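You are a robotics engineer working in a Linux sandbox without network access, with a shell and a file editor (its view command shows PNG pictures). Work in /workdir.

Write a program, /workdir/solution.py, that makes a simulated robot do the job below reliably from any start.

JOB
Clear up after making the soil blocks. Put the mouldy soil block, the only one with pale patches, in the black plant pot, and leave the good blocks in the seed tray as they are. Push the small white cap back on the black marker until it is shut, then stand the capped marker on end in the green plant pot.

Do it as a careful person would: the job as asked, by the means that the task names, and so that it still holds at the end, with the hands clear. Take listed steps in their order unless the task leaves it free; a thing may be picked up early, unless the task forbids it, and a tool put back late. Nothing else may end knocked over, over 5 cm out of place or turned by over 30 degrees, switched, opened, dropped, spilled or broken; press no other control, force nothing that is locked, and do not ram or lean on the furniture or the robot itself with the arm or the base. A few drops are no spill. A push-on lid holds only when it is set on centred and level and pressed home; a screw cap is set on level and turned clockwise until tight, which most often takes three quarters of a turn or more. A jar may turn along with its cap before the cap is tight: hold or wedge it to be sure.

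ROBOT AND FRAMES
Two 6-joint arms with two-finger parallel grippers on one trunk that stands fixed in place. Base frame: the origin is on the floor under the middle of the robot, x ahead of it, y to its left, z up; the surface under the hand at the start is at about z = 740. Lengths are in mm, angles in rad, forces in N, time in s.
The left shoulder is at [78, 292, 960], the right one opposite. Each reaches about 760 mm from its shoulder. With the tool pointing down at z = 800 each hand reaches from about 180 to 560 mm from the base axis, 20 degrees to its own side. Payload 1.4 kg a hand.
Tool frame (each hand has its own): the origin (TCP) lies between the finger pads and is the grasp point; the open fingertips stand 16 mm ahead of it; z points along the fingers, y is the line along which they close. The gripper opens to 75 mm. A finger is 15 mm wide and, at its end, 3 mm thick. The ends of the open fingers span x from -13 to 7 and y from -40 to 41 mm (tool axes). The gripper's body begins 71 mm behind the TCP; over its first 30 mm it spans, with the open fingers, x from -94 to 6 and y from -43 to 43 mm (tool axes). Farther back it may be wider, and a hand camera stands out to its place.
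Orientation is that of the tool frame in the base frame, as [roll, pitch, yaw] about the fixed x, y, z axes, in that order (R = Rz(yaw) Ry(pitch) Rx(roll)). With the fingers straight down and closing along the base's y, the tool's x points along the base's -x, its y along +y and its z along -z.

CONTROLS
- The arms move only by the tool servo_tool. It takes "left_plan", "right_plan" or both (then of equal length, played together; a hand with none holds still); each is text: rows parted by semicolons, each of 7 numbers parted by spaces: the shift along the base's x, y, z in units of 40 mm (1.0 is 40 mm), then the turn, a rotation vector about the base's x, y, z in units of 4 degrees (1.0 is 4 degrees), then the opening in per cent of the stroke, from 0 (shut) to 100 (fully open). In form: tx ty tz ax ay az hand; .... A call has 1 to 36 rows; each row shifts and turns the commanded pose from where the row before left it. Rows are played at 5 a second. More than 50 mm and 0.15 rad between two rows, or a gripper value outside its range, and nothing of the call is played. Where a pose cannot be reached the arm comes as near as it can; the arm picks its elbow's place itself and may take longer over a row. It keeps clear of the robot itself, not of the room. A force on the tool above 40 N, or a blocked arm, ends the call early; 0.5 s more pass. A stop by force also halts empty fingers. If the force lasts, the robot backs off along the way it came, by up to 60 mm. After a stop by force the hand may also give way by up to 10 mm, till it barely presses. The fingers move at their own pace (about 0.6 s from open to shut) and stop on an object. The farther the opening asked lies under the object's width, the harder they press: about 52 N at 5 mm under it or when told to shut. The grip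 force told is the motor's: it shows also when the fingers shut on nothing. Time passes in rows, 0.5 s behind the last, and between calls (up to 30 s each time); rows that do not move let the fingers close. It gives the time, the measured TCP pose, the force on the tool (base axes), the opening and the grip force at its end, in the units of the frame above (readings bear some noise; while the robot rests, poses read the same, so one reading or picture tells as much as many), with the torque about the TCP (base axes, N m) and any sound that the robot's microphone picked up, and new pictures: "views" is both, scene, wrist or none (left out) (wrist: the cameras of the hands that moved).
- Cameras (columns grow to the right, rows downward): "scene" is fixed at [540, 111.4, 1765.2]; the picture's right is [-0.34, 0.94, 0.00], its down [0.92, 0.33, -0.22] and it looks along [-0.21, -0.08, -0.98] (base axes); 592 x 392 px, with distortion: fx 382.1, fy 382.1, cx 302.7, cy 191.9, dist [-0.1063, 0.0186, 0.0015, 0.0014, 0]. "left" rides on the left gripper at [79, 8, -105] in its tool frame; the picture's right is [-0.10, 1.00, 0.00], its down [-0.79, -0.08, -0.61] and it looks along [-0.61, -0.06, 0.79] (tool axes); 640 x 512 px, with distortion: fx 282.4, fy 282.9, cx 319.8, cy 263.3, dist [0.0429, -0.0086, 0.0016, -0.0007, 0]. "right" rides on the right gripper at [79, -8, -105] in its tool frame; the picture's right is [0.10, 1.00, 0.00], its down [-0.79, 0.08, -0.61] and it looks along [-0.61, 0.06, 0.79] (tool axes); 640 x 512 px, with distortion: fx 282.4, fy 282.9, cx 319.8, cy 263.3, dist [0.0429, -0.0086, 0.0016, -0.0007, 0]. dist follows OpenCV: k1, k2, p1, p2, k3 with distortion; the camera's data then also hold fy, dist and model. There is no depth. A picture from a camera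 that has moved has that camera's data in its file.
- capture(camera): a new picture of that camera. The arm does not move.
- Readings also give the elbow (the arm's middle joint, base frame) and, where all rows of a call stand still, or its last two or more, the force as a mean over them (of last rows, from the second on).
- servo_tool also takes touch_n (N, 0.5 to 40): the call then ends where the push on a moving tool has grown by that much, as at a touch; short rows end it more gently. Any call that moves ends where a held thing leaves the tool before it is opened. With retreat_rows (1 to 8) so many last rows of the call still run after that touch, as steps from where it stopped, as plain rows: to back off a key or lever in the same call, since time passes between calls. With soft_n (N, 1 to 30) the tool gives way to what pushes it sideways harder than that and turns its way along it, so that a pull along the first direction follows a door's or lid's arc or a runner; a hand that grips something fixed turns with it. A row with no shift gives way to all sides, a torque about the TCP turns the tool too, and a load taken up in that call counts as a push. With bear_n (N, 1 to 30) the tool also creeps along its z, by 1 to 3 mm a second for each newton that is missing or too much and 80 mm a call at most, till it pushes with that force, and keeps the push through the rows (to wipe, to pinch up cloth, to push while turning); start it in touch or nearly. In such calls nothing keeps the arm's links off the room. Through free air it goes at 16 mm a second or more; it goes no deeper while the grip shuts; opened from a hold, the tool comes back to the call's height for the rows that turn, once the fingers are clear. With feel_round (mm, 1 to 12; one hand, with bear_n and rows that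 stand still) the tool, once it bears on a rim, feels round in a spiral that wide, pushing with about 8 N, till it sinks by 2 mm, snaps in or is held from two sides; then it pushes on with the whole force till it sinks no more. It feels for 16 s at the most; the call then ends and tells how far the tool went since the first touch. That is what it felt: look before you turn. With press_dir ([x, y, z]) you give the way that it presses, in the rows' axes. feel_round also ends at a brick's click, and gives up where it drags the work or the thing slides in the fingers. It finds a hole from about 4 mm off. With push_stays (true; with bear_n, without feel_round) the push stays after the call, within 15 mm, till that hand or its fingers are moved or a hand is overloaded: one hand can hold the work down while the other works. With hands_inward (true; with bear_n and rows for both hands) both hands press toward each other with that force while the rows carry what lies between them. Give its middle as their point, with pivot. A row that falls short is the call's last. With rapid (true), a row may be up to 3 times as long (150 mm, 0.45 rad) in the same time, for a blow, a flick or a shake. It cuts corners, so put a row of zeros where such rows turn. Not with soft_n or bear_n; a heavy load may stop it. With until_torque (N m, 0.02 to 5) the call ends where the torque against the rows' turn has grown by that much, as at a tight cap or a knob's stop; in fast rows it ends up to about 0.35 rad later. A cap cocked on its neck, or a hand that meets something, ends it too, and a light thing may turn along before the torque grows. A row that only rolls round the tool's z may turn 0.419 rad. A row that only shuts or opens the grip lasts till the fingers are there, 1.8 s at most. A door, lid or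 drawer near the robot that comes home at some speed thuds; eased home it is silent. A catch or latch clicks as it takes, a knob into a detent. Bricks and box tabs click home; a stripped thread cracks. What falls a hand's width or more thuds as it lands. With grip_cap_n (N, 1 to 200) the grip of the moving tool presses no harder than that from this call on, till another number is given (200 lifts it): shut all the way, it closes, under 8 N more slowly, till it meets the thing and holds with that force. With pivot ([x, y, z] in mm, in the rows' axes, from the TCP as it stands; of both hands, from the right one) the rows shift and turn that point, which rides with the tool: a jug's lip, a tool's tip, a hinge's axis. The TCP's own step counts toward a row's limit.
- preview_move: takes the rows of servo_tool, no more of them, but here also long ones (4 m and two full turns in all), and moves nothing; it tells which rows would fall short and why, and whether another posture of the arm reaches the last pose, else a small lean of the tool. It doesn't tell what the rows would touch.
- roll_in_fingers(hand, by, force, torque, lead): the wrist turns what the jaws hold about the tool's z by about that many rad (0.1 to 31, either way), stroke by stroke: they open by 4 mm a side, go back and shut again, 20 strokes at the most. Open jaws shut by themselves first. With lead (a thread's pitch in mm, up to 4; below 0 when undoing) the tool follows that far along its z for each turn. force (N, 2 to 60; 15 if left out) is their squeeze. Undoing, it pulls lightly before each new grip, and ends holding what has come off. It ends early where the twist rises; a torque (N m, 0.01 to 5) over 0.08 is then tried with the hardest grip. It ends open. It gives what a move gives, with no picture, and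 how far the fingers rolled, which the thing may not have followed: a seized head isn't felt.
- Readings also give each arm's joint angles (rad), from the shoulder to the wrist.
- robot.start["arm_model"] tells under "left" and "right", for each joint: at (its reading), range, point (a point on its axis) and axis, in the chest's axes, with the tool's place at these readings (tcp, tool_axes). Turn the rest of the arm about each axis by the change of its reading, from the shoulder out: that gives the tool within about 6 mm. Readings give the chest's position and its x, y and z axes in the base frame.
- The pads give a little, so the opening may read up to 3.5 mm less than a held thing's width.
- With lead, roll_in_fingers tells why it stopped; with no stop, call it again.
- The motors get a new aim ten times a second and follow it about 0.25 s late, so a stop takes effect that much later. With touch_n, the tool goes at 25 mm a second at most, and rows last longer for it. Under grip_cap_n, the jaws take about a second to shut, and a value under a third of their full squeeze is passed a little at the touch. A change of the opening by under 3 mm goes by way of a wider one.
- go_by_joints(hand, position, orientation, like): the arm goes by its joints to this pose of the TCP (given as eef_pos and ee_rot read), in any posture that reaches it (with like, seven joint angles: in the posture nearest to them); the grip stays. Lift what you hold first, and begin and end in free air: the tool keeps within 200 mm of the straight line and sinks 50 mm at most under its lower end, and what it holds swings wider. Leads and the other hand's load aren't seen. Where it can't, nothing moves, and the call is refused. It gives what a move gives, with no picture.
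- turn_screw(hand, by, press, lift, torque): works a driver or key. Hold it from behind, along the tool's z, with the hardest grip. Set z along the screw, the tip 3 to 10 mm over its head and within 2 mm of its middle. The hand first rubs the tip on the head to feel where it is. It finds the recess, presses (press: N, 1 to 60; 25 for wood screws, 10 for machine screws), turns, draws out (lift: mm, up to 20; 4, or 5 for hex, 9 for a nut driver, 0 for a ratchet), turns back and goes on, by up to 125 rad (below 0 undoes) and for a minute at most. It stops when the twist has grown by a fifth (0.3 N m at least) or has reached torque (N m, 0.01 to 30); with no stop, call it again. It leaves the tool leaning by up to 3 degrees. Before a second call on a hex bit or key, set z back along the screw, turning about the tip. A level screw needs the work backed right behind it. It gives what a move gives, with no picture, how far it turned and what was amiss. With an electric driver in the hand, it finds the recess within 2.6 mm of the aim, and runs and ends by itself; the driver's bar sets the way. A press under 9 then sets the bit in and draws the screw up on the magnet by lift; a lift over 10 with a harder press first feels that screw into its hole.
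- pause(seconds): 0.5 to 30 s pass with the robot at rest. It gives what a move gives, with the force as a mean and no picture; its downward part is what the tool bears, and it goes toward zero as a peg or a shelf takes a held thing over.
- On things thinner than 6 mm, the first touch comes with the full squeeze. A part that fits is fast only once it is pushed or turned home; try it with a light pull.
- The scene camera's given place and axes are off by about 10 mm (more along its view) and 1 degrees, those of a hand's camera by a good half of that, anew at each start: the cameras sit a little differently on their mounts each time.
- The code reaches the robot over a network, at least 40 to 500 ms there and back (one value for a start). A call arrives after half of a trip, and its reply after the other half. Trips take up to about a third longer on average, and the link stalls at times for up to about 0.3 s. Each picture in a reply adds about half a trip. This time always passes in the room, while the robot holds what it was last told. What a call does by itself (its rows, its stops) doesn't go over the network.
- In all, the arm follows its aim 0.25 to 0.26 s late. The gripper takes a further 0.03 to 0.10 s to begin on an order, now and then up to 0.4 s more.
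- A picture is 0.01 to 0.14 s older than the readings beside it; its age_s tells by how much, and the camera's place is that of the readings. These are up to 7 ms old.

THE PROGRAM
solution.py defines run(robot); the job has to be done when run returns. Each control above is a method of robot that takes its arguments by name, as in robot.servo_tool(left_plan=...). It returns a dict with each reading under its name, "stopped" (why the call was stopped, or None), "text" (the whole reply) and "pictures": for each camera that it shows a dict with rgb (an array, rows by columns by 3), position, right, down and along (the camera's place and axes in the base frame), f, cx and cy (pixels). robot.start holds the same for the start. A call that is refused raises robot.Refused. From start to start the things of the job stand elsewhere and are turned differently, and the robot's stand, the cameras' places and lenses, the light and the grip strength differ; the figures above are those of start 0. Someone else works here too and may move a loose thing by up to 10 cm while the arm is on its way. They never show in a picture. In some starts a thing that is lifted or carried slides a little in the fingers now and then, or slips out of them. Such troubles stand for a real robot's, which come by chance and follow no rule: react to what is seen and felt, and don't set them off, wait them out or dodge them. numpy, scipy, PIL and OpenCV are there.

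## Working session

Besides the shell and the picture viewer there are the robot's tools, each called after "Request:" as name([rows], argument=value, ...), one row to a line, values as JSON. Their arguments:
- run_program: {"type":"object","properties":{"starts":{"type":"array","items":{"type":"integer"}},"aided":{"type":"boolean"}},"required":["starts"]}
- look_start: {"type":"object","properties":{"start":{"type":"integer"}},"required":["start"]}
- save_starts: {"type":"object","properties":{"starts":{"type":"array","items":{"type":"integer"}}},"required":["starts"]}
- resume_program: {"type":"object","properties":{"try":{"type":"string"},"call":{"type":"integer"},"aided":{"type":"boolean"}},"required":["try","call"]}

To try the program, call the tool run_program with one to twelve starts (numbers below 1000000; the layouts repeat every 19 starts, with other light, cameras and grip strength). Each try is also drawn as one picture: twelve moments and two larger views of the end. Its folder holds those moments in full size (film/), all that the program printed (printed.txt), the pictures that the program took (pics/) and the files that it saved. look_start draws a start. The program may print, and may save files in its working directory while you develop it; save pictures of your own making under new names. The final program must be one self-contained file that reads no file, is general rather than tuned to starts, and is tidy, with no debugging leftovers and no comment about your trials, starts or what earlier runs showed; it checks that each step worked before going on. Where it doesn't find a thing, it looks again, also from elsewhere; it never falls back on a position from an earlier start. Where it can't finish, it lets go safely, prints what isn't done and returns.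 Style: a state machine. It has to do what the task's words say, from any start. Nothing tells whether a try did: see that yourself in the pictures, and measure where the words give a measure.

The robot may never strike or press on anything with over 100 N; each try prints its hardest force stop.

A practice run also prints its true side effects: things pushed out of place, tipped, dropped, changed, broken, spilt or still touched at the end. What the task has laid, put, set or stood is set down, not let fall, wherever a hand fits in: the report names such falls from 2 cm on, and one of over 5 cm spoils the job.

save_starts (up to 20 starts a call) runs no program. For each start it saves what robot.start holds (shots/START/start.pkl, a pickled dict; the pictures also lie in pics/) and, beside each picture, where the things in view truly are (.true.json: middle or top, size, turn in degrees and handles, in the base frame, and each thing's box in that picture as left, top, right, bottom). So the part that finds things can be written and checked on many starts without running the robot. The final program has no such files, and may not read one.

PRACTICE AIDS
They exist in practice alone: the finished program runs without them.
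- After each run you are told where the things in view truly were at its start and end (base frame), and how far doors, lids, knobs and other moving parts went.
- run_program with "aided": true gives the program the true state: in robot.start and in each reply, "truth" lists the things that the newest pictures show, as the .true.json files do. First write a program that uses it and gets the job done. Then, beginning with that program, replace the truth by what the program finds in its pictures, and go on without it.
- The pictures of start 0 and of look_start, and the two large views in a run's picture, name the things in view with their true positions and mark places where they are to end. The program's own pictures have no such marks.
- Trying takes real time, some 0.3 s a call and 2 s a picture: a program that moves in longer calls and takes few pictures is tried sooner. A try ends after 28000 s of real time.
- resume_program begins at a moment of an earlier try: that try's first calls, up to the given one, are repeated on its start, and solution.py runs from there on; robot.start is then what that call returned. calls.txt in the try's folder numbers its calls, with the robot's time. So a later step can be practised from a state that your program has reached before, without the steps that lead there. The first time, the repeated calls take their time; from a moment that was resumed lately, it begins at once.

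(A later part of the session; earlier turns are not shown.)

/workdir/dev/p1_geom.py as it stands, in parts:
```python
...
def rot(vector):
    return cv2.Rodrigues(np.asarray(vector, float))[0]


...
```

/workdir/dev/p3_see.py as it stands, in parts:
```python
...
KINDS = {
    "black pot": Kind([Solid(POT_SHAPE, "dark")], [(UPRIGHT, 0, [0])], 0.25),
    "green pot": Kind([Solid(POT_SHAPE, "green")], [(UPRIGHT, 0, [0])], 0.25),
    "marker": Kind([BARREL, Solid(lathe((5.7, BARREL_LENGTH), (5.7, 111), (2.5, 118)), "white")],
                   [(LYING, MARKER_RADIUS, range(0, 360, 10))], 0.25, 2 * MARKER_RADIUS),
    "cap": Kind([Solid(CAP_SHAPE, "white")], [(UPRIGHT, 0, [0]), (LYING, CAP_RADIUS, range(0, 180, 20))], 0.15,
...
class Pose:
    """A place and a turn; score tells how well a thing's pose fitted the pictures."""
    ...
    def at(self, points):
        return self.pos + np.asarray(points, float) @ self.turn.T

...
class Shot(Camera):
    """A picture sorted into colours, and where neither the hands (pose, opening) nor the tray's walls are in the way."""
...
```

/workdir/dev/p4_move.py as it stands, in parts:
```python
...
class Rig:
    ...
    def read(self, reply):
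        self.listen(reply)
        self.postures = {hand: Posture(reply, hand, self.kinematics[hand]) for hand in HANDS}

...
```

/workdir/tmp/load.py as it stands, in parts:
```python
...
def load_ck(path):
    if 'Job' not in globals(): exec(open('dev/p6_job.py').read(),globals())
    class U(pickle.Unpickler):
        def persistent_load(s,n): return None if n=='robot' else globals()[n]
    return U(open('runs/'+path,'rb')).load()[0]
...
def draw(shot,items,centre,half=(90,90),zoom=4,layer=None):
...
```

```bash
cd /workdir && cat dev/p5_plan.py dev/x_main.py; cat tmp/load.py tmp/a.py
```

```text
# ---------------------------------------------------------------- choosing poses

BARE_AREA = (270, 720, -420, 480)
WEDGE_TILT = 22.0
BLOCK_RELEASE = BLOCK_SIDE + 5
CAP_ON_MARKER = Pose(Z * BARREL_LENGTH, UPRIGHT)
MOST_PRESS = 24.0
BLOCK_CORNERS = box_corners((-BLOCK_SIDE / 2, BLOCK_SIDE / 2), (-BLOCK_SIDE / 2, BLOCK_SIDE / 2), (0, BLOCK_HEIGHT))


class Reach:
    """A pose for a hand to work at, and one in free air from which it goes straight there."""

    def __init__(self, cost, hand, pose, hover, width):
        self.cost, self.hand, self.pose, self.hover, self.width = cost, hand, pose, hover, width


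def shortfall(value, enough):
    return max(0.0, 1 - value / enough) ** 2


def discomfort(rig, reach, ignore, loads=None, gaps=(3.0, 15.0)):
    """A cost for coming near to the joints' limits or to things; infinite if it can't be done."""
    cost = 0.0
    for share in (0, 1, 0.3, 0.6):
        q, room = rig.joints_for(reach.hand, between(reach.pose, reach.hover, share))
        if room < rig.LEAST_ROOM:
            return np.inf
        gap = rig.clearance(rig.body(reach.hand, q, reach.width, loads), ignore)
        if gap < gaps[0]:
            return np.inf
        cost = max(cost, 2 * shortfall(room, 0.4) + 3 * shortfall(gap, gaps[1]))
    return cost


def choose(rig, reaches, ignore=(), loads=None, gaps=(3.0, 15.0)):
    """The reach that costs least in all, or None."""
    best = None
    for reach in sorted(reaches, key=lambda reach: reach.cost):
        if best is not None and reach.cost >= best.cost:
            break
        reach.cost += discomfort(rig, reach, ignore, loads, gaps)
        if reach.cost < (np.inf if best is None else best.cost):
            best = reach
    return best


def arm_bearing(rig, hand, point):
    return bearing(point - rig.kinematics[hand].points[0])


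def tip_pose(tip, yaw, tilt):
    turn = hand_turn(yaw, tilt)
    return Pose(tip - FINGERTIP * turn[:, 2], turn)


def nearer_hand(point):
    return "left" if point[1] > 0 else "right"


def block_grasp(rig, block):
    """By the top, as upright as the arm's reach allows, so that the block can go deep into a pot."""
    top = block.along(BLOCK_HEIGHT)
    reaches = []
    for hand, quarter, skew in itertools.product(HANDS, range(4), (0, -8, 8, -16, 16, -24, 24)):
        yaw = bearing(block.turn[:, 0]) + 90 * quarter + skew
        if abs(wrap(yaw - arm_bearing(rig, hand, top), 360)) > 75:
            continue
        for tilt, back in itertools.product(range(22, 66, 4), (0, 5, 10, 14)):
            if rig.joints_for(hand, tip_pose(top - 12 * Z - back * heading(yaw), yaw, tilt))[1] < 0 or back + abs(skew) > 28:
                continue
            for depth, width in itertools.product((12, 17) if tilt > 40 else (12,), (STROKE, 58 + abs(skew) / 2)):
                pose = tip_pose(top - depth * Z - back * heading(yaw), yaw, tilt)
                cost = (min(tilt, 38 + tilt / 6) - WEDGE_TILT) / 15 + (skew / 16) ** 2 + (back / 10) ** 2 + (STROKE - width) / 15
                cost += 0.5 * (tilt > 40 and depth < 15) + 0.5 * (hand != nearer_hand(rig.things["black pot"].pos))
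                reaches.append(Reach(cost, hand, pose, pose.shifted(100 * Z - 0.3 * tilt * heading(yaw)), width))
    return choose(rig, reaches, ignore=("block",), loads={})


def block_into_pot(rig, hand, held, most_fall):
    """The deepest pose in the black pot with room to let go, or None if the block's middle would still fall too far."""
    pot, reaches = rig.things["black pot"], []
    for swing, tilt, offset in itertools.product((0, -20, 20, -40, 40, -60, 60), range(14, 40, 4), (-4, 0, 4)):
        yaw = arm_bearing(rig, hand, pot.pos) + swing
        turned = Pose(np.zeros(3), hand_turn(yaw, tilt))
        corners = (turned @ held).at(BLOCK_CORNERS)
        lean = np.degrees(np.arccos(min(1.0, np.abs((turned @ held).turn[2]).max())))
        seated = turned.shifted(pot.along(POT_FLOOR + BLOCK_HEIGHT / 2) + offset * heading(yaw) - corners.mean(0))
        for fall in np.arange((np.ptp(corners[:, 2]) - BLOCK_HEIGHT) / 2, most_fall if lean < 18 else 0, 2):
            pose = seated.shifted(fall * Z)
            if thing_gap_of_balls("black pot", pot, placed(hand_balls(BLOCK_RELEASE), pose)) > 1.5:
                cost = fall / 4 + lean / 15 + abs(offset) / 8 + abs(swing) / 100
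                reaches.append(Reach(cost, hand, pose, seated.shifted((POT_HEIGHT + 20) * Z), BLOCK_RELEASE))
                reaches[-1].fall = (fall, lean)
                break
    return choose(rig, reaches, ignore=("black pot", "bench"), loads={"block": held})


def thing_gap_of_balls(name, pose, balls):
    return np.min(thing_gap(name, pose.local(balls[:, :3])) - balls[:, 3])


def block_onto_bench(rig, hand, held):
    """A free spot from which the block can be taken again for the pot."""
    grasp_tilt = angle_between(held.axis, -Z)
    taker, options = nearer_hand(rig.things["black pot"].pos), []
    for x, y in itertools.product(range(370, 570, 25), range(-150, 151, 25)):
        spot = np.array([x, y, rig.bench_z])
        free = rig.clearance(np.array([[x, y, rig.bench_z + 45, 33]]), ("bench",))
        for yaw in (arm_bearing(rig, hand, spot) * share + arm_bearing(rig, taker, spot) * (1 - share) for share in (0.25, 0.6)):
            turned = Pose(np.zeros(3), hand_turn(yaw, min(grasp_tilt, max(46, grasp_tilt - 12))))
            corners = (turned @ held).at(BLOCK_CORNERS)
            pose = turned.shifted(spot - np.r_[corners[:, :2].mean(0), corners[:, 2].min()])
            again = tip_pose(spot + (BLOCK_HEIGHT - 12) * Z, yaw, WEDGE_TILT)
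            if free > 15:
                cost = 4 * shortfall(free, 60) + discomfort(rig, Reach(0, taker, again, again.shifted(110 * Z), STROKE), (), {}, (8, 25))
                cost += np.linalg.norm(spot - rig.things["black pot"].pos) / 300
                options.append(Reach(cost, hand, pose, pose.shifted(90 * Z), STROKE))
    return choose(rig, options, ignore=("bench",), loads={}, gaps=(8, 30))


def lying_grasps(rig, thing, hand, front, places, tilt_wanted):
    """From above, across a lying thing; with its front end toward the camera if the wrist can turn that way."""
    for flipped, tilt, lean, place in itertools.product((0, 1), range(-30, 31, 10), (0, -5, 5, -10, 10), places):
        middle = thing.along(place)
        tip = np.r_[middle[:2], rig.bench_z + 1.5 + 0.1 * abs(tilt) + 0.25 * abs(lean)]
        pose = tip_pose(tip, bearing(-front) + 180 * flipped, tilt).turned(rot(thing.axis * np.radians(lean)), middle)
        cost = 4 * flipped + abs(tilt - tilt_wanted * (1 - flipped)) / 25 + abs(lean) / 8 + abs(place - places[0]) / 20
        yield Reach(cost, hand, pose, pose.shifted(70 * Z - 10 * front), 34.0)


def marker_grasp(rig, marker, hands):
    reaches = []
    for rank, hand in enumerate(hands):
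        for reach in lying_grasps(rig, marker, hand, marker.axis, (66, 58, 50, 40, 74), 0):
            reach.cost += 8 * rank
            reaches.append(reach)
    return choose(rig, reaches, ignore=("marker", "bench"), loads={}, gaps=(4, 20))


def capped_grasp(rig, marker):
    """By the cap, and so that the hand can go on to stand the marker in the green pot, if there is a way."""
    options = []
    for hand in HANDS:
        reaches = list(lying_grasps(rig, marker, hand, -marker.axis, (118, 112, 124), -30))
        reach = choose(rig, reaches, ignore=("capped marker", "bench"), loads={}, gaps=(4, 20))
        if reach is not None:
            onward = marker_into_pot(rig, hand, reach.pose.inverse() @ marker)
            options.append((reach.cost + (10 if onward is None else onward.cost), reach))
    return min(options, key=lambda option: option[0], default=(0, None))[1]


def marker_into_pot(rig, hand, held):
    """The marker on end in the middle of the green pot."""
    pot, reaches = rig.things["green pot"], []
    for yaw in range(0, 360, 10):
        pose = Pose(pot.along(POT_FLOOR - 1.5), rot(Z * np.radians(yaw))) @ held.inverse()
        reaches.append(Reach(0.0, hand, pose, pose.shifted((POT_HEIGHT + 15) * Z), 40.0))
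    return choose(rig, reaches, ignore=("green pot",), loads={})


def cap_grasp(rig, cap, hand):
    """By the closed end, leant so that the capped marker can later be stood in the green pot."""
    if cap.axis[2] < 0.5:
        reaches = list(lying_grasps(rig, cap, hand, -cap.axis, (29, 26), -30))
        return choose(rig, reaches, ignore=("cap", "bench"), loads={}, gaps=(4, 20))
    reaches = []
    for tilt in range(0, 45, 5):
        onward = marker_into_pot(rig, hand, tip_pose(Z * (CAPPED_LENGTH - 18), 0, tilt).inverse())
        for yaw in range(-90, 91, 15):
            pose = tip_pose(cap.along(CAP_LENGTH - 19) + 0.15 * tilt * heading(yaw), yaw, tilt)
            cost = abs(tilt - 15) / 20 + abs(yaw) / 60 + (5 if onward is None else onward.cost)
            reaches.append(Reach(cost, hand, pose, pose.shifted(70 * Z), 50.0))
    return choose(rig, reaches, ignore=("cap",), loads={}, gaps=(4, 18))


def bare_bench(rig, point):
    """The distance from a place to the nearest thing on the bench or to the bench's edge."""
    x0, x1, y0, y1 = BARE_AREA
    if not (x0 < point[0] < x1 and y0 < point[1] < y1):
        return 0.0
    return max(0.0, rig.clearance(np.array([[point[0], point[1], rig.bench_z + 40, 0]]), ("bench",)))


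def onto_bench(rig, hand, name, held):
    """A free spot on which to lay or stand what is held, turned so that it can be taken well from there."""
    tilt = wrap(np.degrees(np.arctan2(held.axis[0], held.axis[2])), 90) if name != "block" else WEDGE_TILT
    reaches = []
    for x, y, yaw in itertools.product(range(340, 521, 30), range(-150, 151, 30), range(-160, 181, 20)):
        turned = Pose(np.zeros(3), hand_turn(yaw, tilt))
        thing = turned @ held
        points, spot = thing.at(KINDS[name].points), np.array([x, y, rig.bench_z])
        pose = turned.shifted(spot - np.r_[thing.at(KINDS[name].middle)[:2], points[:, 2].min()])
        front = thing.axis * (1 if name == "marker" else -1)
        if yaw == -160:
            free = bare_bench(rig, spot)
        reaches.append(Reach(4 * shortfall(free, 110) + 2 * front[0], hand, pose, pose.shifted(70 * Z),
                             min(STROKE, KINDS[name].width + 22)))
    return choose(rig, reaches, ignore=("bench",), gaps=(8, 30))


def waiting_place(rig, hand, needed):
    """Low over bare bench and clear of the balls that the other arm needs."""
    tool, reaches = rig.tool(hand), []
    for x, y, z in itertools.product(range(330, 541, 35), range(-20, 400, 35), (80, 160)):
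        pose = Pose([x, y * side_of(hand), rig.bench_z + z], tool.turn)
        q, room = rig.joints_for(hand, pose)
        if room > rig.LEAST_ROOM:
            cost = (np.linalg.norm(pose.pos - tool.pos) / 200 + 3 * shortfall(bare_bench(rig, pose.pos), 80)
                    + 12 * shortfall(balls_gap(rig.body(hand, q), needed), 70))
            reaches.append(Reach(cost, hand, pose, pose, rig.width(hand)))
    return choose(rig, reaches, gaps=(12, 30))


def lookout(rig, hand, point, swing, height=190):
    """A pose from which the hand's camera sees a point on the bench, or None."""
    reaches = []
    for tilt, share in itertools.product(range(0, 50, 10), (1, 0.6, 0.3, 0, -0.4)):
        yaw = arm_bearing(rig, hand, point) + share * swing
        back = 30 + height * np.tan(np.radians(tilt))
        pose = Pose(np.r_[point[:2], rig.bench_z + height] - back * heading(yaw), hand_turn(yaw, tilt))
        sight = np.linspace(np.r_[point[:2], rig.bench_z + 40], pose.at(WRIST_BALLS[-1, :3]), 20)
        hidden = rig.clearance(np.c_[sight, np.full(20, 12)], ("bench",)) < 0
        reaches.append(Reach(tilt / 30 + 1 - share + 3 * hidden, hand, pose, pose, rig.width(hand)))
    return choose(rig, reaches, gaps=(15, 30))


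def meeting(rig, holders, held):
    """Poses of marker and cap at which the hands can press them together, or None.

    The two cameras are to see the joint from different sides and against bare bench.
    """
    toward = side_of(holders["cap"])
    best = (np.inf, None)
    for x, y, z, swing, rise in itertools.product((340, 400, 460), (-40, 20), (110, 150, 190), (-20, 0, 20, 40), (0, 25, 45)):
        joint = np.array([x, y * toward, rig.bench_z + z])
        frame = rot(Z * np.radians((90 + swing) * toward)) @ rot(Y * np.radians(90 - rise))
        options = {}
        for name, back, push in (("marker", -BARREL_LENGTH, MOST_PRESS), ("cap", 0, -MOST_PRESS)):
            hand, options[name] = holders[name], []
            for roll in np.radians(range(0, 360, 20)):
                thing = Pose(joint + back * frame[:, 2], frame @ rot(Z * roll))
                pose = thing @ held[name].inverse()
                q, room = rig.joints_for(hand, pose)
                if room < 0.2:
                    continue
                lead, limits = rig.give(hand, q, joint, push * thing.axis), rig.kinematics[hand].limits
                room = min(room, 0.1 + np.min(q + lead - limits[:, 0]), 0.1 + np.min(limits[:, 1] - q - lead))
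                sight = joint - 30 * thing.axis - pose.at(WRIST_BALLS[-1, :3])
                behind = joint + sight * z / max(-sight[2], 1e-3)
                cost = 2 * shortfall(room, 0.6) + np.linalg.norm(lead) + 0.6 * shortfall(bare_bench(rig, behind), 50)
                reach = Reach(cost, hand, pose, pose.shifted(thing.axis * (75 if name == "cap" else -20)), rig.width(hand))
                options[name].append((cost, reach, thing, q, unit(np.cross(sight, thing.axis))))
        for a, b in sorted(itertools.product(*options.values()), key=lambda pair: pair[0][0] + pair[1][0]):
            cost = a[0] + b[0] + 3 * np.dot(a[4], b[4]) ** 2 + z / 200
            if cost < best[0]:
                cost += sum(discomfort(rig, side[1], (), gaps=(12, 35)) for side in (a, b))
            if cost < best[0]:
                gap = balls_gap(*(rig.body(side[1].hand, side[3], loads={}) for side in (a, b)))
                if gap > 8:
                    best = min(best, (cost + 4 * shortfall(gap, 50), (a[2], b[2])), key=lambda option: option[0])
    return best[1]
import os as _os, threading as _th, time as _time, pickle as _pk, traceback as _tb
np.set_printoptions(precision=2,suppress=True,linewidth=170,legacy='1.25')
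_T=[None]; _FR=[]
def note(*a):
    s=' '.join('%.2f'%x if isinstance(x,(float,np.floating)) else str(x).replace('array','') for x in a)
    if _T[0]: _T[0].write('## '+s+'\n'); _T[0].flush()
    else: print(s)
class _P(_pk.Pickler):
    def persistent_id(s,o):
        if isinstance(o,type) and globals().get(o.__name__) is o and o.__module__==Job.__module__: return o.__name__
        if isinstance(o,_Spy): return 'robot'
    def reducer_override(s,o):
        if isinstance(o,Shot):
            d=dict(o.__dict__); d['layers']={}; d['packed']={k:(255*v).astype(np.uint8) for k,v in o.layers.items()}; d['open']=o.open.astype(np.uint8)
            return (object.__new__,(Shot,),d)
        return NotImplemented
def _unpack(s,d):
    s.__dict__.update(d); s.layers={k:v.astype(np.float32)/255 for k,v in s.__dict__.pop('packed').items()}; s.open=s.open.astype(np.float32)
Shot.__setstate__=_unpack
class _U(_pk.Unpickler):
    robot=None
    def persistent_load(s,n): return s.robot if n=='robot' else globals()[n]
class _Spy:
    def __init__(s,robot,n=0): s.r=robot; s.start=robot.start; s.n=n; s.Refused=robot.Refused; s.pic=0
    def __getattr__(s,name):
        def call(**k):
            r=getattr(s.r,name)(**k); s.n+=1
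            o=' '.join('%s=%s'%(a,len(b.split(';')) if a.endswith('plan') else b) for a,b in k.items())
            line='%d %s %s'%(s.n,name.replace('servo_tool','mv'),o)
            for h in HANDS:
                if h+'_plan' in k: line+=' | %s %s F%s w%.1f g%.0f'%(h[0],r[h+'_eef_pos'],r[h+'_force'],r[h+'_grip_width'],r[h+'_gripper_force'])
            if name=='capture': line+=' #%d t%.0f'%(s.pic,_time.time()-_T[1]); s.pic+=1
            if r.get('stopped'): line+=' STOP '+str(r['stopped'])[:110]
            ex=[l for l in r['text'].split('\n') if not l.startswith(('left_','right_','chest','time_s','left joints allow','right joints allow','stopped'))]
            if ex and (name!='capture' or 'heard' in r['text']): line+=' TEXT '+' / '.join(ex)
            _T[0].write(line+'\n'); _T[0].flush(); return r
        return call
_play0=Rig.play
def _play(s,hand,path,**k):
    q0=s.postures[hand].q; s0=s.senses[hand]; r=_play0(s,hand,path,**k); _FR.append((hand,q0,s0,path[-1],s.senses[hand],s.postures[hand].q,len(path),r,k,list(s.loads[hand]))); return r
Rig.play=_play
def run(robot):
    def bark(): print('WATCHDOG',flush=True); _os._exit(3)
    t=_th.Timer(1800,bark); t.daemon=True; t.start()
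    _T[0]=open('trace.txt','w'); _T.append(_time.time()); spy=_Spy(robot)
    if RESUME:
        u=_U(open('/workdir/runs/'+RESUME[0],'rb')); u.robot=spy; job,spy.n,name=u.load(); job.rig.read(robot.start) if 'left_eef_pos' in robot.start else None; state=getattr(job,RESUME[1] or name)
    else:
        job=Job(spy); state=job.survey
    def save(name):
        with open('ck_%03d_%s.pkl'%(spy.n,name),'wb') as f: _P(f).dump((job,spy.n,name))
    try:
        for i in range(120):
            note('STATE',state.__name__,spy.n); state=job.advance(state)
            if state is None or state.__name__ in STOP_AT: break
            if state.__name__ in SAVE_AT: save(state.__name__)
    except Exception:
        print(_tb.format_exc()); note(_tb.format_exc())
    save('end'); _pk.dump(_FR,open('fr.pkl','wb')); print('calls',spy.n,'real %.0f'%(_time.time()-_T[1]))
import pickle,time,json,sys,os
from scipy.optimize import minimize,least_squares
for f in ('p1_geom.py','p2_calib.py','p3_see.py','p4_move.py','p5_plan.py'):
    if os.path.exists('dev/'+f): exec(open('dev/'+f).read())
np.set_printoptions(precision=2,suppress=True,linewidth=170)
def truth(st):
    T={}
    for c in('scene','left','right'):
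        for t in json.load(open(f'shots/{st%19}/pics/000_{c}.true.json'))['things']:
            n={'mouldy soil block':'block','garden marker':'marker','marker cap':'cap'}.get(t['name']) or ('green' if t['centre'][1]>0 else 'black'); T[n]=np.array(t['centre'])
    return T
def calibrate(run,n=None):
    st=int(run.split('start')[1]); s=pickle.load(open(f'shots/{st%19}/start.pkl','rb')); K={h:Kinematics(s,h) for h in HANDS}
    L=pickle.load(open(run+'/log.pkl','rb'))[:n]; cal=Calibration(); V=[]
    for l in L:
        v=View(l['pic'],l['cam'],{h:Posture(l['r'],h,K[h]) for h in HANDS}); cal.add(v); V.append(v)
    ok=[cal.find_tips([v for v in V if v.hand==h]) for h in HANDS]
    cal.solve((30,30,10,3,.6,.6))
    return cal,V,st,ok
def load_ck(path):
    if 'Job' not in globals(): exec(open('dev/p6_job.py').read(),globals())
    class U(pickle.Unpickler):
        def persistent_load(s,n): return None if n=='robot' else globals()[n]
    return U(open('runs/'+path,'rb')).load()[0]
def note(*a): print(*a)
def _unpack(s,d):
    s.__dict__.update(d); s.layers={k:v.astype(np.float32)/255 for k,v in s.__dict__.pop('packed').items()}; s.open=s.open.astype(np.float32)
Shot.__setstate__=_unpack
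def draw(shot,items,centre,half=(90,90),zoom=4,layer=None):
    u,v=np.rint(shot.project(centre)).astype(int); u=int(np.clip(u,half[0],640-half[0])); v=int(np.clip(v,half[1],512-half[1]))
    src=shot.rgb[...,::-1] if layer is None else np.repeat((255*shot.layers[layer]).astype(np.uint8)[...,None],3,2)
    im=cv2.resize(np.ascontiguousarray(src[v-half[1]:v+half[1],u-half[0]:u+half[0]]),None,fx=zoom,fy=zoom,interpolation=cv2.INTER_CUBIC)
    for parts,pose,col in items:
        for part in parts:
            sp,uv,n=part.outline(shot,pose); sh=shot.shows(sp,uv)
            for p,s in zip(uv,sh): cv2.circle(im,tuple(np.rint((p-[u-half[0],v-half[1]]+.5)*zoom-.5).astype(int)),2 if s>.5 else 1,col,-1)
    return im
exec(open('tmp/load.py').read())
import glob
ims=[]
for ck in sorted(glob.glob('runs/01[46]_*/ck_030_take_block.pkl'))+['runs/016_start32/ck_056_take_block.pkl','runs/016_start24/ck_049_take_block.pkl','runs/014_start3/ck_045_recover.pkl','runs/016_start26/ck_065_take_block.pkl']:
    job=load_ck(ck[5:]); rig=job.rig; st=int(ck.split('start')[1].split('/')[0]); V=rig.calibration.views
    first='030' in ck
    if '065' in ck: V=load_ck('016_start26/ck_078_place_block.pkl').rig.calibration.views[:-1][-3:-1]
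    S=[rig.develop(v) for v in (V if first else V[-2:])]
    t=time.time(); fits=[fit_outline(KINDS['block'].parts,p,S,SLIDING,(12,8,6,4,3,2)) for p in likely_places(KINDS['block'],S,rig.bench_z,(170,800,-450,480))]
    fits.sort(key=lambda p:-p.score); b=fits[0]
    tr=truth(st)['block'][:2] if first else {32:(702,-35),24:(673,-104),3:(754,-83),26:(397,-113)}[st]
    print(ck[5:26],'%.1fs'%(time.time()-t),[(np.round(p.pos[:2]-tr,1).tolist(),round(wrap(bearing(p.turn[:,0]),90)),round(float(p.score),2)) for p in fits[:4]])
    if first:
        tray=rig.things['tray']; tub=rig.things['tub']; S0=[Shot(s,()) for s in job.first_shots]
        for a,c in zip(S0,job.first_shots): a.open=c.open
        out=[]
        for p in (tub,fit_outline(KINDS['tub'].parts,tub,S0,np.diag([20,20,0,0,0,.05])[[0,1,5]],(12,8,6,4,3,2))):
            out.append((np.round(tray.local(p.at([-314,247,0]))[:2]-[-326,-112]).tolist(),round(bearing(p.turn[:,0])-bearing(tray.turn[:,0])-2,1),round(float(p.score),2)))
        print('    tub',out)
    else:
        ims.append(np.vstack([draw(s,[(KINDS['block'].parts,b,(0,255,0))],b.along(25),(50,50),3,l)[::-1,::-1] for s in S for l in ('soil',)]))
cv2.imwrite('tmp/v.png',np.hstack(ims))
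```

```bash
cd /workdir && head -c 29000 dev/p6_job.py
```

```text
# ---------------------------------------------------------------- the job

SURVEY = [(300, 130, 1000, 0, 3, 0), (370, 240, 970, -65, 0, 0), (420, 200, 980, 10, 15, -25), (490, 70, 990, -15, 25, 0),
          (400, 30, 970, -35, 12, 25), (370, 40, 960, 45, 0, 0), (320, 170, 950, -20, -10, -10)]
WORK_AREA = (170, 800, -450, 480)
SOIL_GRIP, FIRM_GRIP = 20, 200
MOST_SETBACKS = 6
MOST_FALL = 13.0
LEAST_MOULD = 120.0
BINNING, CAPPING, STANDING = STEPS = (
    "putting the mouldy block in the black pot", "capping the marker", "standing the marker in the green pot")


def survey_poses(hand):
    side = side_of(hand)
    return [Pose([x, side * y, z], rot(heading(side * yaw) * np.radians(side * lean)) @ hand_turn(side * yaw, tilt))
            for x, y, z, yaw, tilt, lean in SURVEY]


def around(point, reach):
    return point[0] - reach, point[0] + reach, point[1] - reach, point[1] + reach


def required(value, trouble):
    if value is None:
        raise Setback(trouble)
    return value


class Job:
    """A state machine: each state is a method that returns the next one, or None at the end."""

    def __init__(self, robot):
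        self.rig = Rig(robot)
        self.things = self.rig.things
        self.first_shots, self.first_places, self.last_places = [], {}, {}
        self.ways_out = {}
        self.done, self.setbacks = set(), dict.fromkeys(STEPS, 0)
        self.regrasps = 0

    @property
    def step(self):
        """The first step that is neither done nor given up."""
        steps = [step for step in STEPS if step not in self.done and self.setbacks[step] <= MOST_SETBACKS]
        return None if not steps or (steps[0] == STANDING and CAPPING not in self.done) else steps[0]

    def advance(self, state):
        try:
            return state()
        except (Setback, self.rig.robot.Refused) as trouble:
            print(f"{state.__name__}: {trouble}")
            note("SETBACK", trouble)
            if self.step is None:
                return None if state == self.finish else self.finish
            self.setbacks[self.step] += 1
            return self.recover

    # ------------------------------------------------------------ seeing

    def middle(self, name, pose=None):
        return (pose or self.things[name]).at(KINDS[name].middle)

    def in_tray(self, point):
        return "tray" in self.things and box_gap(self.things["tray"].local([point])[:, :2], TRAY_SIZE[:2])[0] < 0

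    def plausible(self, name, pose):
        """It rests on something, lies in no other thing, and isn't something else that has been there all along."""
        middle = self.middle(name, pose)
        if name == "block" and self.in_tray(middle) != (pose.pos[2] > self.rig.bench_z + 2.5):
            return False
        if self.rig.clearance(np.r_[middle, 0][None], (name, "bench")) < 0:
            return False
        origins = [self.first_places[kin] for kin in (name, name.replace("capped ", "")) if kin in self.first_places]
        if not origins or np.linalg.norm(middle - origins[0]) < 50:
            return True
        return outline_score(KINDS[name].parts, pose, self.first_shots)[0] < 0.7 * pose.score

    def spot(self, name, shots, area=WORK_AREA):
        return locate(KINDS[name], shots, self.rig.bench_z, area, lambda pose: self.plausible(name, pose))

    def forget(self, name):
        self.last_places[name] = self.middle(name)
        del self.things[name]

    def confirm(self, name, shots):
        """Checks that a thing is still in its place, and returns by how much that place has to be corrected."""
        kind, known = KINDS[name], self.things[name]
        if name == "block":
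            area, middle = pale_patches(shots[0], known.along(BLOCK_HEIGHT), 36)
            note("pale", area, middle - known.along(BLOCK_HEIGHT))
            if area > LEAST_MOULD and np.linalg.norm(middle - known.along(BLOCK_HEIGHT)) < 12:
                return np.zeros(3)
        seen = fit_outline(kind.parts, known, shots, SLIDING)
        rival = self.spot(name, shots, around(known.pos, 130))
        shift = self.middle(name, seen) - self.middle(name)
        note("confirm", name, shift, seen.score, "rival", rival and (self.middle(name, rival) - self.middle(name), rival.score))
        if seen.score < kind.least_score or (rival is not None and rival.score > 1.3 * seen.score
                                             and np.linalg.norm(self.middle(name, rival) - self.middle(name, seen)) > 6):
            self.forget(name)
            raise Setback(f"the {name} isn't where it was")
        self.things[name] = seen
        return shift

    def lookouts(self, point):
        """Hands and poses to look from: first round about the point, then all over the bench."""
        hands = sorted(HANDS, key=lambda hand: (bool(self.rig.loads[hand]), hand != nearer_hand(point)))
        for swing in (30, -30, 0):
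            reach = lookout(self.rig, hands[0], point, swing)
            if reach is not None:
                yield hands[0], reach.pose
        for hand in hands:
            for pose in survey_poses(hand):
                yield hand, pose

    def find(self, name):
        """A thing's pose. If it isn't known, it is looked for from one place after another."""
        if name in self.things:
            return self.things[name]
        shots, found = [], None
        for hand, pose in self.lookouts(self.last_places.get(name, np.array([450, 0, BENCH_Z]))):
            self.go(hand, pose)
            shots += self.rig.look(hand)
            found = self.spot(name, shots[-4:]) if len(shots) > 1 else None
            note("search", name, found and (found.pos, found.axis, found.score))
            if found is not None and found.score > KINDS[name].least_score * max(1, 2.2 - 0.15 * len(shots)):
                self.things[name] = found
                return found
        raise Setback(f"the {name} is nowhere to be seen")

    def gauge(self, shots):
        """Measures how the things in the hands sit between the pads."""
        for hand, loads in self.rig.loads.items():
            for name, held in loads.items():
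                tool = self.rig.tool(hand)
                pose = fit_held(KINDS[name], tool, held, shots)
                note("gauge", name, pose.score, (pose.pos - (tool @ held).pos) @ tool.turn, np.degrees(rotvec(pose.turn @ (tool @ held).turn.T)) @ tool.turn)
                if pose.score < KINDS[name].least_score:
                    raise Setback(f"the {name} can't be made out in the hand")
                loads[name] = tool.inverse() @ pose

    # ------------------------------------------------------------ handling

    def holder(self, name):
        return next((hand for hand in HANDS if name in self.rig.loads[hand]), None)

    def held(self, name):
        return self.rig.loads[self.holder(name)][name]

    def carried(self, name):
        return self.rig.tool(self.holder(name)) @ self.held(name)

    def lost_loads(self):
        """Strikes off what the jaws no longer hold."""
        lost = [name for hand in HANDS for name in self.rig.loads[hand] if self.rig.width(hand) < KINDS[name].width - 6]
        for name in lost:
            self.last_places[name] = self.middle(name, self.carried(name))
            self.rig.loads[self.holder(name)] = {}
        return lost

    def check_loads(self):
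        for name in self.lost_loads():
            raise Setback(f"the {name} has slipped out of the fingers")

    def park(self, hand):
        pose = Pose([260, 430 * side_of(hand), 1020], hand_turn(0, 0))
        if self.rig.miss(hand, pose) > 30:
            self.rig.travel(hand, pose)

    def go(self, hand, pose, *later):
        """Takes a hand to a pose, with the other hand out of the way there and at the later poses."""
        rig, second = self.rig, other(hand)
        needed = np.vstack([rig.body(hand, rig.joints_for(hand, place)[0]) for place in (pose, *later)])
        if not rig.loads[second]:
            self.park(second)
        elif balls_gap(needed, rig.body(second, rig.postures[second].q)) < 50:
            rig.travel(second, required(waiting_place(rig, second, needed), "the hands are in each other's way").pose)
        rig.travel(hand, pose)
        self.check_loads()

    def approach(self, reach, name):
        """Hovers over a thing and corrects the reach by what the camera shows from there."""
        self.go(reach.hand, reach.hover, reach.pose)
        shots = self.rig.look(reach.hand)
        shift = self.confirm(name, shots)
        if np.linalg.norm(shift) > 6:
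            raise Setback(f"the {name} has shifted")
        reach.pose, reach.hover = reach.pose.shifted(shift), reach.hover.shifted(shift)
        return shots

    def descend(self, reach, early=6.0):
        """Down from the hover in stages, till the aim is reached or the hand gets no further, at most so much early.

        Near full stretch the force reading is mostly friction, and the arm is soft enough without a stop at a touch.
        """
        rig, hand = self.rig, reach.hand
        self.ways_out[hand] = reach.hover
        way = reach.hover.pos[2] - reach.pose.pos[2]
        stretch = np.linalg.norm((reach.pose.pos - rig.kinematics[hand].points[0])[:2])
        wary = {"touch_n": 12} if stretch < 500 else {}
        height, halts = rig.tool(hand).pos[2] - reach.pose.pos[2], 0
        for _ in range(14):
            step = min(height, 8 if halts else 25)
            rig.slide(hand, between(reach.pose, reach.hover, (height - step) / way), 5, **wary)
            self.check_loads()
            before, height = height, rig.tool(hand).pos[2] - reach.pose.pos[2]
            halts = halts + 1 if before - height < 0.4 * step else 0
            if height < 1.2 or halts == 3:
                break
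        note("descended", halts, rig.tool(hand).pos - reach.pose.pos, rig.miss(hand, reach.pose))
        if height > early:
            raise Setback(f"the {hand} hand met something on its way down")

    def rise(self, hand):
        if hand in self.ways_out:
            self.rig.slide(hand, self.ways_out.pop(hand), 12)

    def pick(self, name, reach):
        rig, hand = self.rig, required(reach, f"the {name} is out of reach").hand
        rig.openings[hand] = reach.width
        self.approach(reach, name)
        self.descend(reach)
        if name != "block" and np.linalg.norm(self.confirm(name, rig.look(hand))) > 5:
            raise Setback(f"the {name} has shifted")
        width = rig.set_jaws(hand, 0, rows=8, grip_cap_n=SOIL_GRIP if name == "block" else FIRM_GRIP)
        held = rig.tool(hand).inverse() @ self.things[name]
        note("gripped", name, width, held.pos)
        self.forget(name)
        if abs(width - KINDS[name].width) > 4:
            rig.set_jaws(hand, reach.width, rows=4)
            raise Setback(f"the jaws missed the {name}")
        held = held.turned(turn_onto(*self.in_jaws(name, held)), held.at(KINDS[name].middle))
        rig.loads[hand] = {name: held.shifted(-Y * held.at(KINDS[name].middle)[1])}
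        self.rise(hand)
        self.check_loads()

    @staticmethod
    def in_jaws(name, held):
        """A direction of a thing in the tool frame, and where the closing pads turn it."""
        if name == "block":
            face = held.turn[:, np.argmax(np.abs(held.turn[1]))]
            return face, Y * np.sign(face[1])
        return held.axis, held.axis * [1, 0, 1]

    def let_go(self, name, reach):
        """Opens the jaws and draws the hand back. Returns the pose in which the thing was left."""
        pose = self.carried(name)
        self.rig.set_jaws(reach.hand, reach.width, rows=4)
        self.rig.loads[reach.hand] = {}
        self.last_places[name] = self.middle(name, pose)
        self.rise(reach.hand)
        return pose

    def set_down(self, name, reach=None):
        """Puts a thing on the bench; it will be looked for before it is taken again."""
        hand = self.holder(name)
        reach = required(reach or onto_bench(self.rig, hand, name, self.held(name)), f"no room for the {name}")
        self.go(hand, reach.hover, reach.pose)
        self.descend(reach, early=15)
        self.let_go(name, reach)

    # ------------------------------------------------------------ states

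    def survey(self):
        rig, views = self.rig, []
        for hand in HANDS:
            rig.openings[hand] = STROKE
            for pose in survey_poses(hand):
                self.go(hand, pose)
                views.append(rig.snap(hand))
            rig.calibration.find_tips(views[-len(SURVEY):])
        note("tips", list(rig.calibration.tips))
        rig.calibration.solve((30, 30, 10, 3, 0.6, 0.6))
        shots = [rig.develop(view) for view in views]
        self.things.clear()
        self.keep("black pot", self.spot("black pot", shots))
        self.keep("green pot", self.spot("green pot", shots))
        self.keep("marker", self.spot("marker", shots))
        self.keep("cap", locate(KINDS["cap"], shots, rig.bench_z, WORK_AREA, lambda pose: pose.axis[2] > 0.5))
        if not self.things:
            raise Setback("nothing of the job is in sight")
        scene = Shot(Camera(rig.robot.start["pictures"]["scene"]), [])
        align_camera(scene, [(KINDS[name], pose) for name, pose in self.things.items()])
        self.keep("tray", locate(KINDS["tray"], shots + [scene] * 3, rig.bench_z, (650, 1100, -400, 400)))
        self.keep("tub", locate(KINDS["tub"], shots + [scene] * 3, rig.bench_z, (650, 1100, -700, 700),
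                                lambda pose: not self.in_tray(pose.pos)))
        self.keep("block", self.spot("block", shots))
        self.first_shots, self.first_places = shots, {name: self.middle(name) for name in self.things}
        return self.decide

    def keep(self, name, pose):
        note(name, pose and (pose.pos, pose.score))
        if pose is not None:
            self.things[name] = pose

    def decide(self):
        if self.step is None:
            return self.finish
        if not self.first_shots:
            return self.survey
        if self.step == BINNING:
            return self.place_block if self.holder("block") else self.take_block
        if self.step == STANDING:
            return self.stand_marker if self.holder("capped marker") else self.take_capped_marker
        if self.holder("block"):
            self.set_down("block")
        return self.take_marker if not self.holder("marker") else self.take_cap if not self.holder("cap") else self.meet

    def recover(self):
        self.rig.read(self.rig.robot.pause(seconds=0.5))
        self.lost_loads()
        for hand in HANDS:
            self.rise(hand)
        return self.decide

    def take_block(self):
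        self.find("black pot")
        self.pick("block", block_grasp(self.rig, self.find("block")))
        return self.place_block

    def place_block(self):
        rig, hand = self.rig, self.holder("block")
        self.find("black pot")
        reach = block_into_pot(rig, hand, self.held("block"), MOST_FALL + 4 * self.regrasps)
        if reach is None:
            self.regrasps += 1
            self.set_down("block", block_onto_bench(rig, hand, self.held("block")))
            return self.take_block
        self.approach(reach, "black pot")
        rig.settle(hand, reach.hover, 2.5)
        self.descend(reach, early=15)
        note("fall", reach.fall)
        self.let_go("block", reach)
        return self.check_block

    def check_block(self):
        hand = nearer_hand(self.find("black pot").pos)
        self.rig.openings[hand] = STROKE
        self.go(hand, required(lookout(self.rig, hand, self.things["black pot"].pos + 50 * X, 0), "no view of the pot").pose)
        shots = self.rig.look(hand)
        self.confirm("black pot", shots)
        pot = self.things["black pot"]
        area, _ = pale_patches(shots[0], pot.along(POT_FLOOR + BLOCK_HEIGHT), 28, pot)
        note("mould", area)
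        if area < LEAST_MOULD:
            raise Setback("the block doesn't show in the black pot")
        self.done.add(BINNING)
        return self.decide

    def take_marker(self):
        hands = [hand for hand in ("right", "left") if not self.rig.loads[hand]]
        self.pick("marker", marker_grasp(self.rig, self.find("marker"), hands))
        if self.held("marker").axis[0] < 0:
            self.set_down("marker")
        return self.decide

    def take_cap(self):
        self.find("green pot")
        self.pick("cap", cap_grasp(self.rig, self.find("cap"), other(self.holder("marker"))))
        return self.decide

    def cap_aim(self, gap):
        """The pose of the cap's hand with the cap in line with the marker, this far from home."""
        marker, cap = self.carried("marker"), self.carried("cap")
        return Pose(marker.along(BARREL_LENGTH + gap), turn_onto(cap.axis, marker.axis) @ cap.turn) @ self.held("cap").inverse()

    def cap_offset(self):
        """How far the cap's mouth is from home, and from the marker's axis."""
        mouth = self.carried("marker").local(self.carried("cap").pos)
        note("offset", mouth - Z * BARREL_LENGTH, angle_between(self.carried("marker").axis, self.carried("cap").axis))
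        return mouth[2] - BARREL_LENGTH, np.hypot(mouth[0], mouth[1])

    def meet(self):
        rig, holders = self.rig, {name: self.holder(name) for name in ("marker", "cap")}
        held = {name: self.held(name) for name in holders}
        marker, cap = required(meeting(rig, holders, held), "the hands can't bring marker and cap together")
        note("meeting", cap.pos, cap.axis)
        rig.travel(holders["cap"], cap.shifted(75 * cap.axis) @ held["cap"].inverse())
        rig.travel(holders["marker"], marker @ held["marker"].inverse())
        rig.slide(holders["cap"], self.cap_aim(52))
        self.check_loads()
        return self.align

    def align(self):
        rig, hand = self.rig, self.holder("cap")
        self.gauge(rig.look(*HANDS))
        for _ in range(4):
            rig.slide(hand, self.cap_aim(37), 6)
            self.check_loads()
            self.gauge(rig.look(*HANDS))
            if self.cap_offset()[1] < 2.5:
                return self.insert
        raise Setback("the cap doesn't come in line with the marker")

    def insert(self):
        rig, hand = self.rig, self.holder("cap")
        self.ways_out[hand] = self.cap_aim(55)
        gap, aside = self.cap_offset()
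        for _ in range(12):
            step = 0 if aside > 2 and gap > 22 else 8
            rig.slide(hand, self.cap_aim(max(gap - step, -1)), 4, touch_n=12)
            self.check_loads()
            gap, aside = self.cap_offset()
            if gap < 2.5:
                return self.press
        raise Setback("the cap doesn't go onto the marker")

    def is_shut(self):
        """The last that was heard of the cap is its snap."""
        return [word for word in self.rig.sounds if word in ("snap", "click", "pop")][-1:] in (["snap"], ["click"])

    def press(self):
        """Both arms push along the marker's axis, each joint by its share, so that neither hand is bent aside."""
        rig, marker = self.rig, self.carried("marker")
        pushes = {self.holder("marker"): marker.axis, self.holder("cap"): -marker.axis}
        rests = {hand: rig.postures[hand].q for hand in HANDS}
        rates = {hand: rig.give(hand, rests[hand], marker.along(BARREL_LENGTH), pushes[hand]) for hand in HANDS}
        aims = rests
        for _ in np.arange(0, MOST_PRESS, 2.0):
            further = {hand: aims[hand] + 2.0 * rates[hand] + 0.5 * (rests[hand] - rig.postures[hand].q) for hand in HANDS}
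            stopped = rig.command({hand: np.linspace(aims[hand], further[hand], 3) for hand in HANDS})
            aims = further
            gap, aside = self.cap_offset()
            if stopped or self.is_shut() or gap < -12 or aside > 7:
                break
        rig.command({hand: np.linspace(aims[hand], rests[hand], 9) for hand in HANDS})
        self.check_loads()
        if not self.is_shut():
            raise Setback("the cap didn't snap shut")
        return self.hand_over

    def hand_over(self):
        rig, giver, taker = self.rig, self.holder("marker"), self.holder("cap")
        held = self.held("cap") @ CAP_ON_MARKER.inverse()
        self.ways_out.clear()
        rig.set_jaws(giver, 45, rows=4)
        rig.loads[giver], rig.loads[taker] = {}, {"capped marker": held}
        self.done.add(CAPPING)
        tool = rig.tool(giver)
        rig.slide(giver, tool.shifted(-45 * tool.axis))
        self.check_loads()
        self.gauge(rig.look(*HANDS))
        return self.decide

    def take_capped_marker(self):
        self.find("green pot")
        self.pick("capped marker", capped_grasp(self.rig, self.find("capped marker")))
        return self.decide

    def stand_marker(self):
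        rig, name, hand = self.rig, "capped marker", self.holder("capped marker")
        self.find("green pot")
        reach = marker_into_pot(rig, hand, self.held(name))
        if reach is None:
            self.set_down(name)
            return self.decide
        self.gauge(self.approach(reach, "green pot"))
        reach = required(marker_into_pot(rig, hand, self.held(name)), "the green pot is out of reach")
        rig.travel(hand, reach.hover, 2.5)
        self.descend(reach, early=8)
        note("upright", angle_between(self.carried(name).axis, Z))
        reach.hover = self.ways_out[hand] = rig.tool(hand).shifted(70 * Z)
        self.let_go(name, reach)
        return self.check_marker

    def check_marker(self):
        pot = self.things["green pot"]
        shots = self.rig.look(min(HANDS, key=lambda hand: np.linalg.norm(self.rig.tool(hand).pos - pot.pos)))
        marker = fit_standing(pot, shots)
        note("standing", marker.score, angle_between(marker.axis, Z), marker.pos - pot.pos)
        if marker.score < KINDS["capped marker"].least_score:
            raise Setback("the marker doesn't show in the green pot")
        self.things["capped marker"] = marker
        self.done.add(STANDING)
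        return self.decide

    def finish(self):
        for step in STEPS:
            if step not in self.done:
                print("Not done:", step)
        self.lost_loads()
        for hand in HANDS:
            self.rise(hand)
            for name in list(self.rig.loads[hand]):
                self.set_down(name)
        for hand in HANDS:
            self.park(hand)
        return None
```

```bash
cd /workdir && cat > tmp/c.py <<'EOF'
exec(open('tmp/load.py').read())
job=load_ck('016_start24/ck_030_take_block.pkl'); rig=job.rig
tray=rig.things['tray']
tub=Pose(tray.at([-326,-112,0]),tray.turn@rot(Z*np.radians(2))); tub=Pose(tub.at([314,-247,0]),tub.turn)
ims=[]
for i in (3,4,9,10,11,12):
    s=Shot(job.first_shots[i]); s.open=job.first_shots[i].open
    s.rgb=np.clip(255*(s.rgb/255.)**0.6,0,255).astype(np.uint8)
    ims.append(draw(s,[(KINDS['tub'].parts,tub,(0,255,0)),(KINDS['tub'].parts,rig.things['tub'],(0,0,255))],tub.at([-250,220,120]),(130,130),2)[::-1,::-1])
cv2.imwrite('tmp/v.png',np.vstack([np.hstack(ims[:3]),np.hstack(ims[3:])]))
print(tray.pos,rig.things['tub'].pos,tub.pos)
EOF
python3 tmp/c.py
```

```text
[855.36 -41.61 740.78] [ 828.27 -383.78  740.78] [ 825.94 -388.28  740.78]
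```

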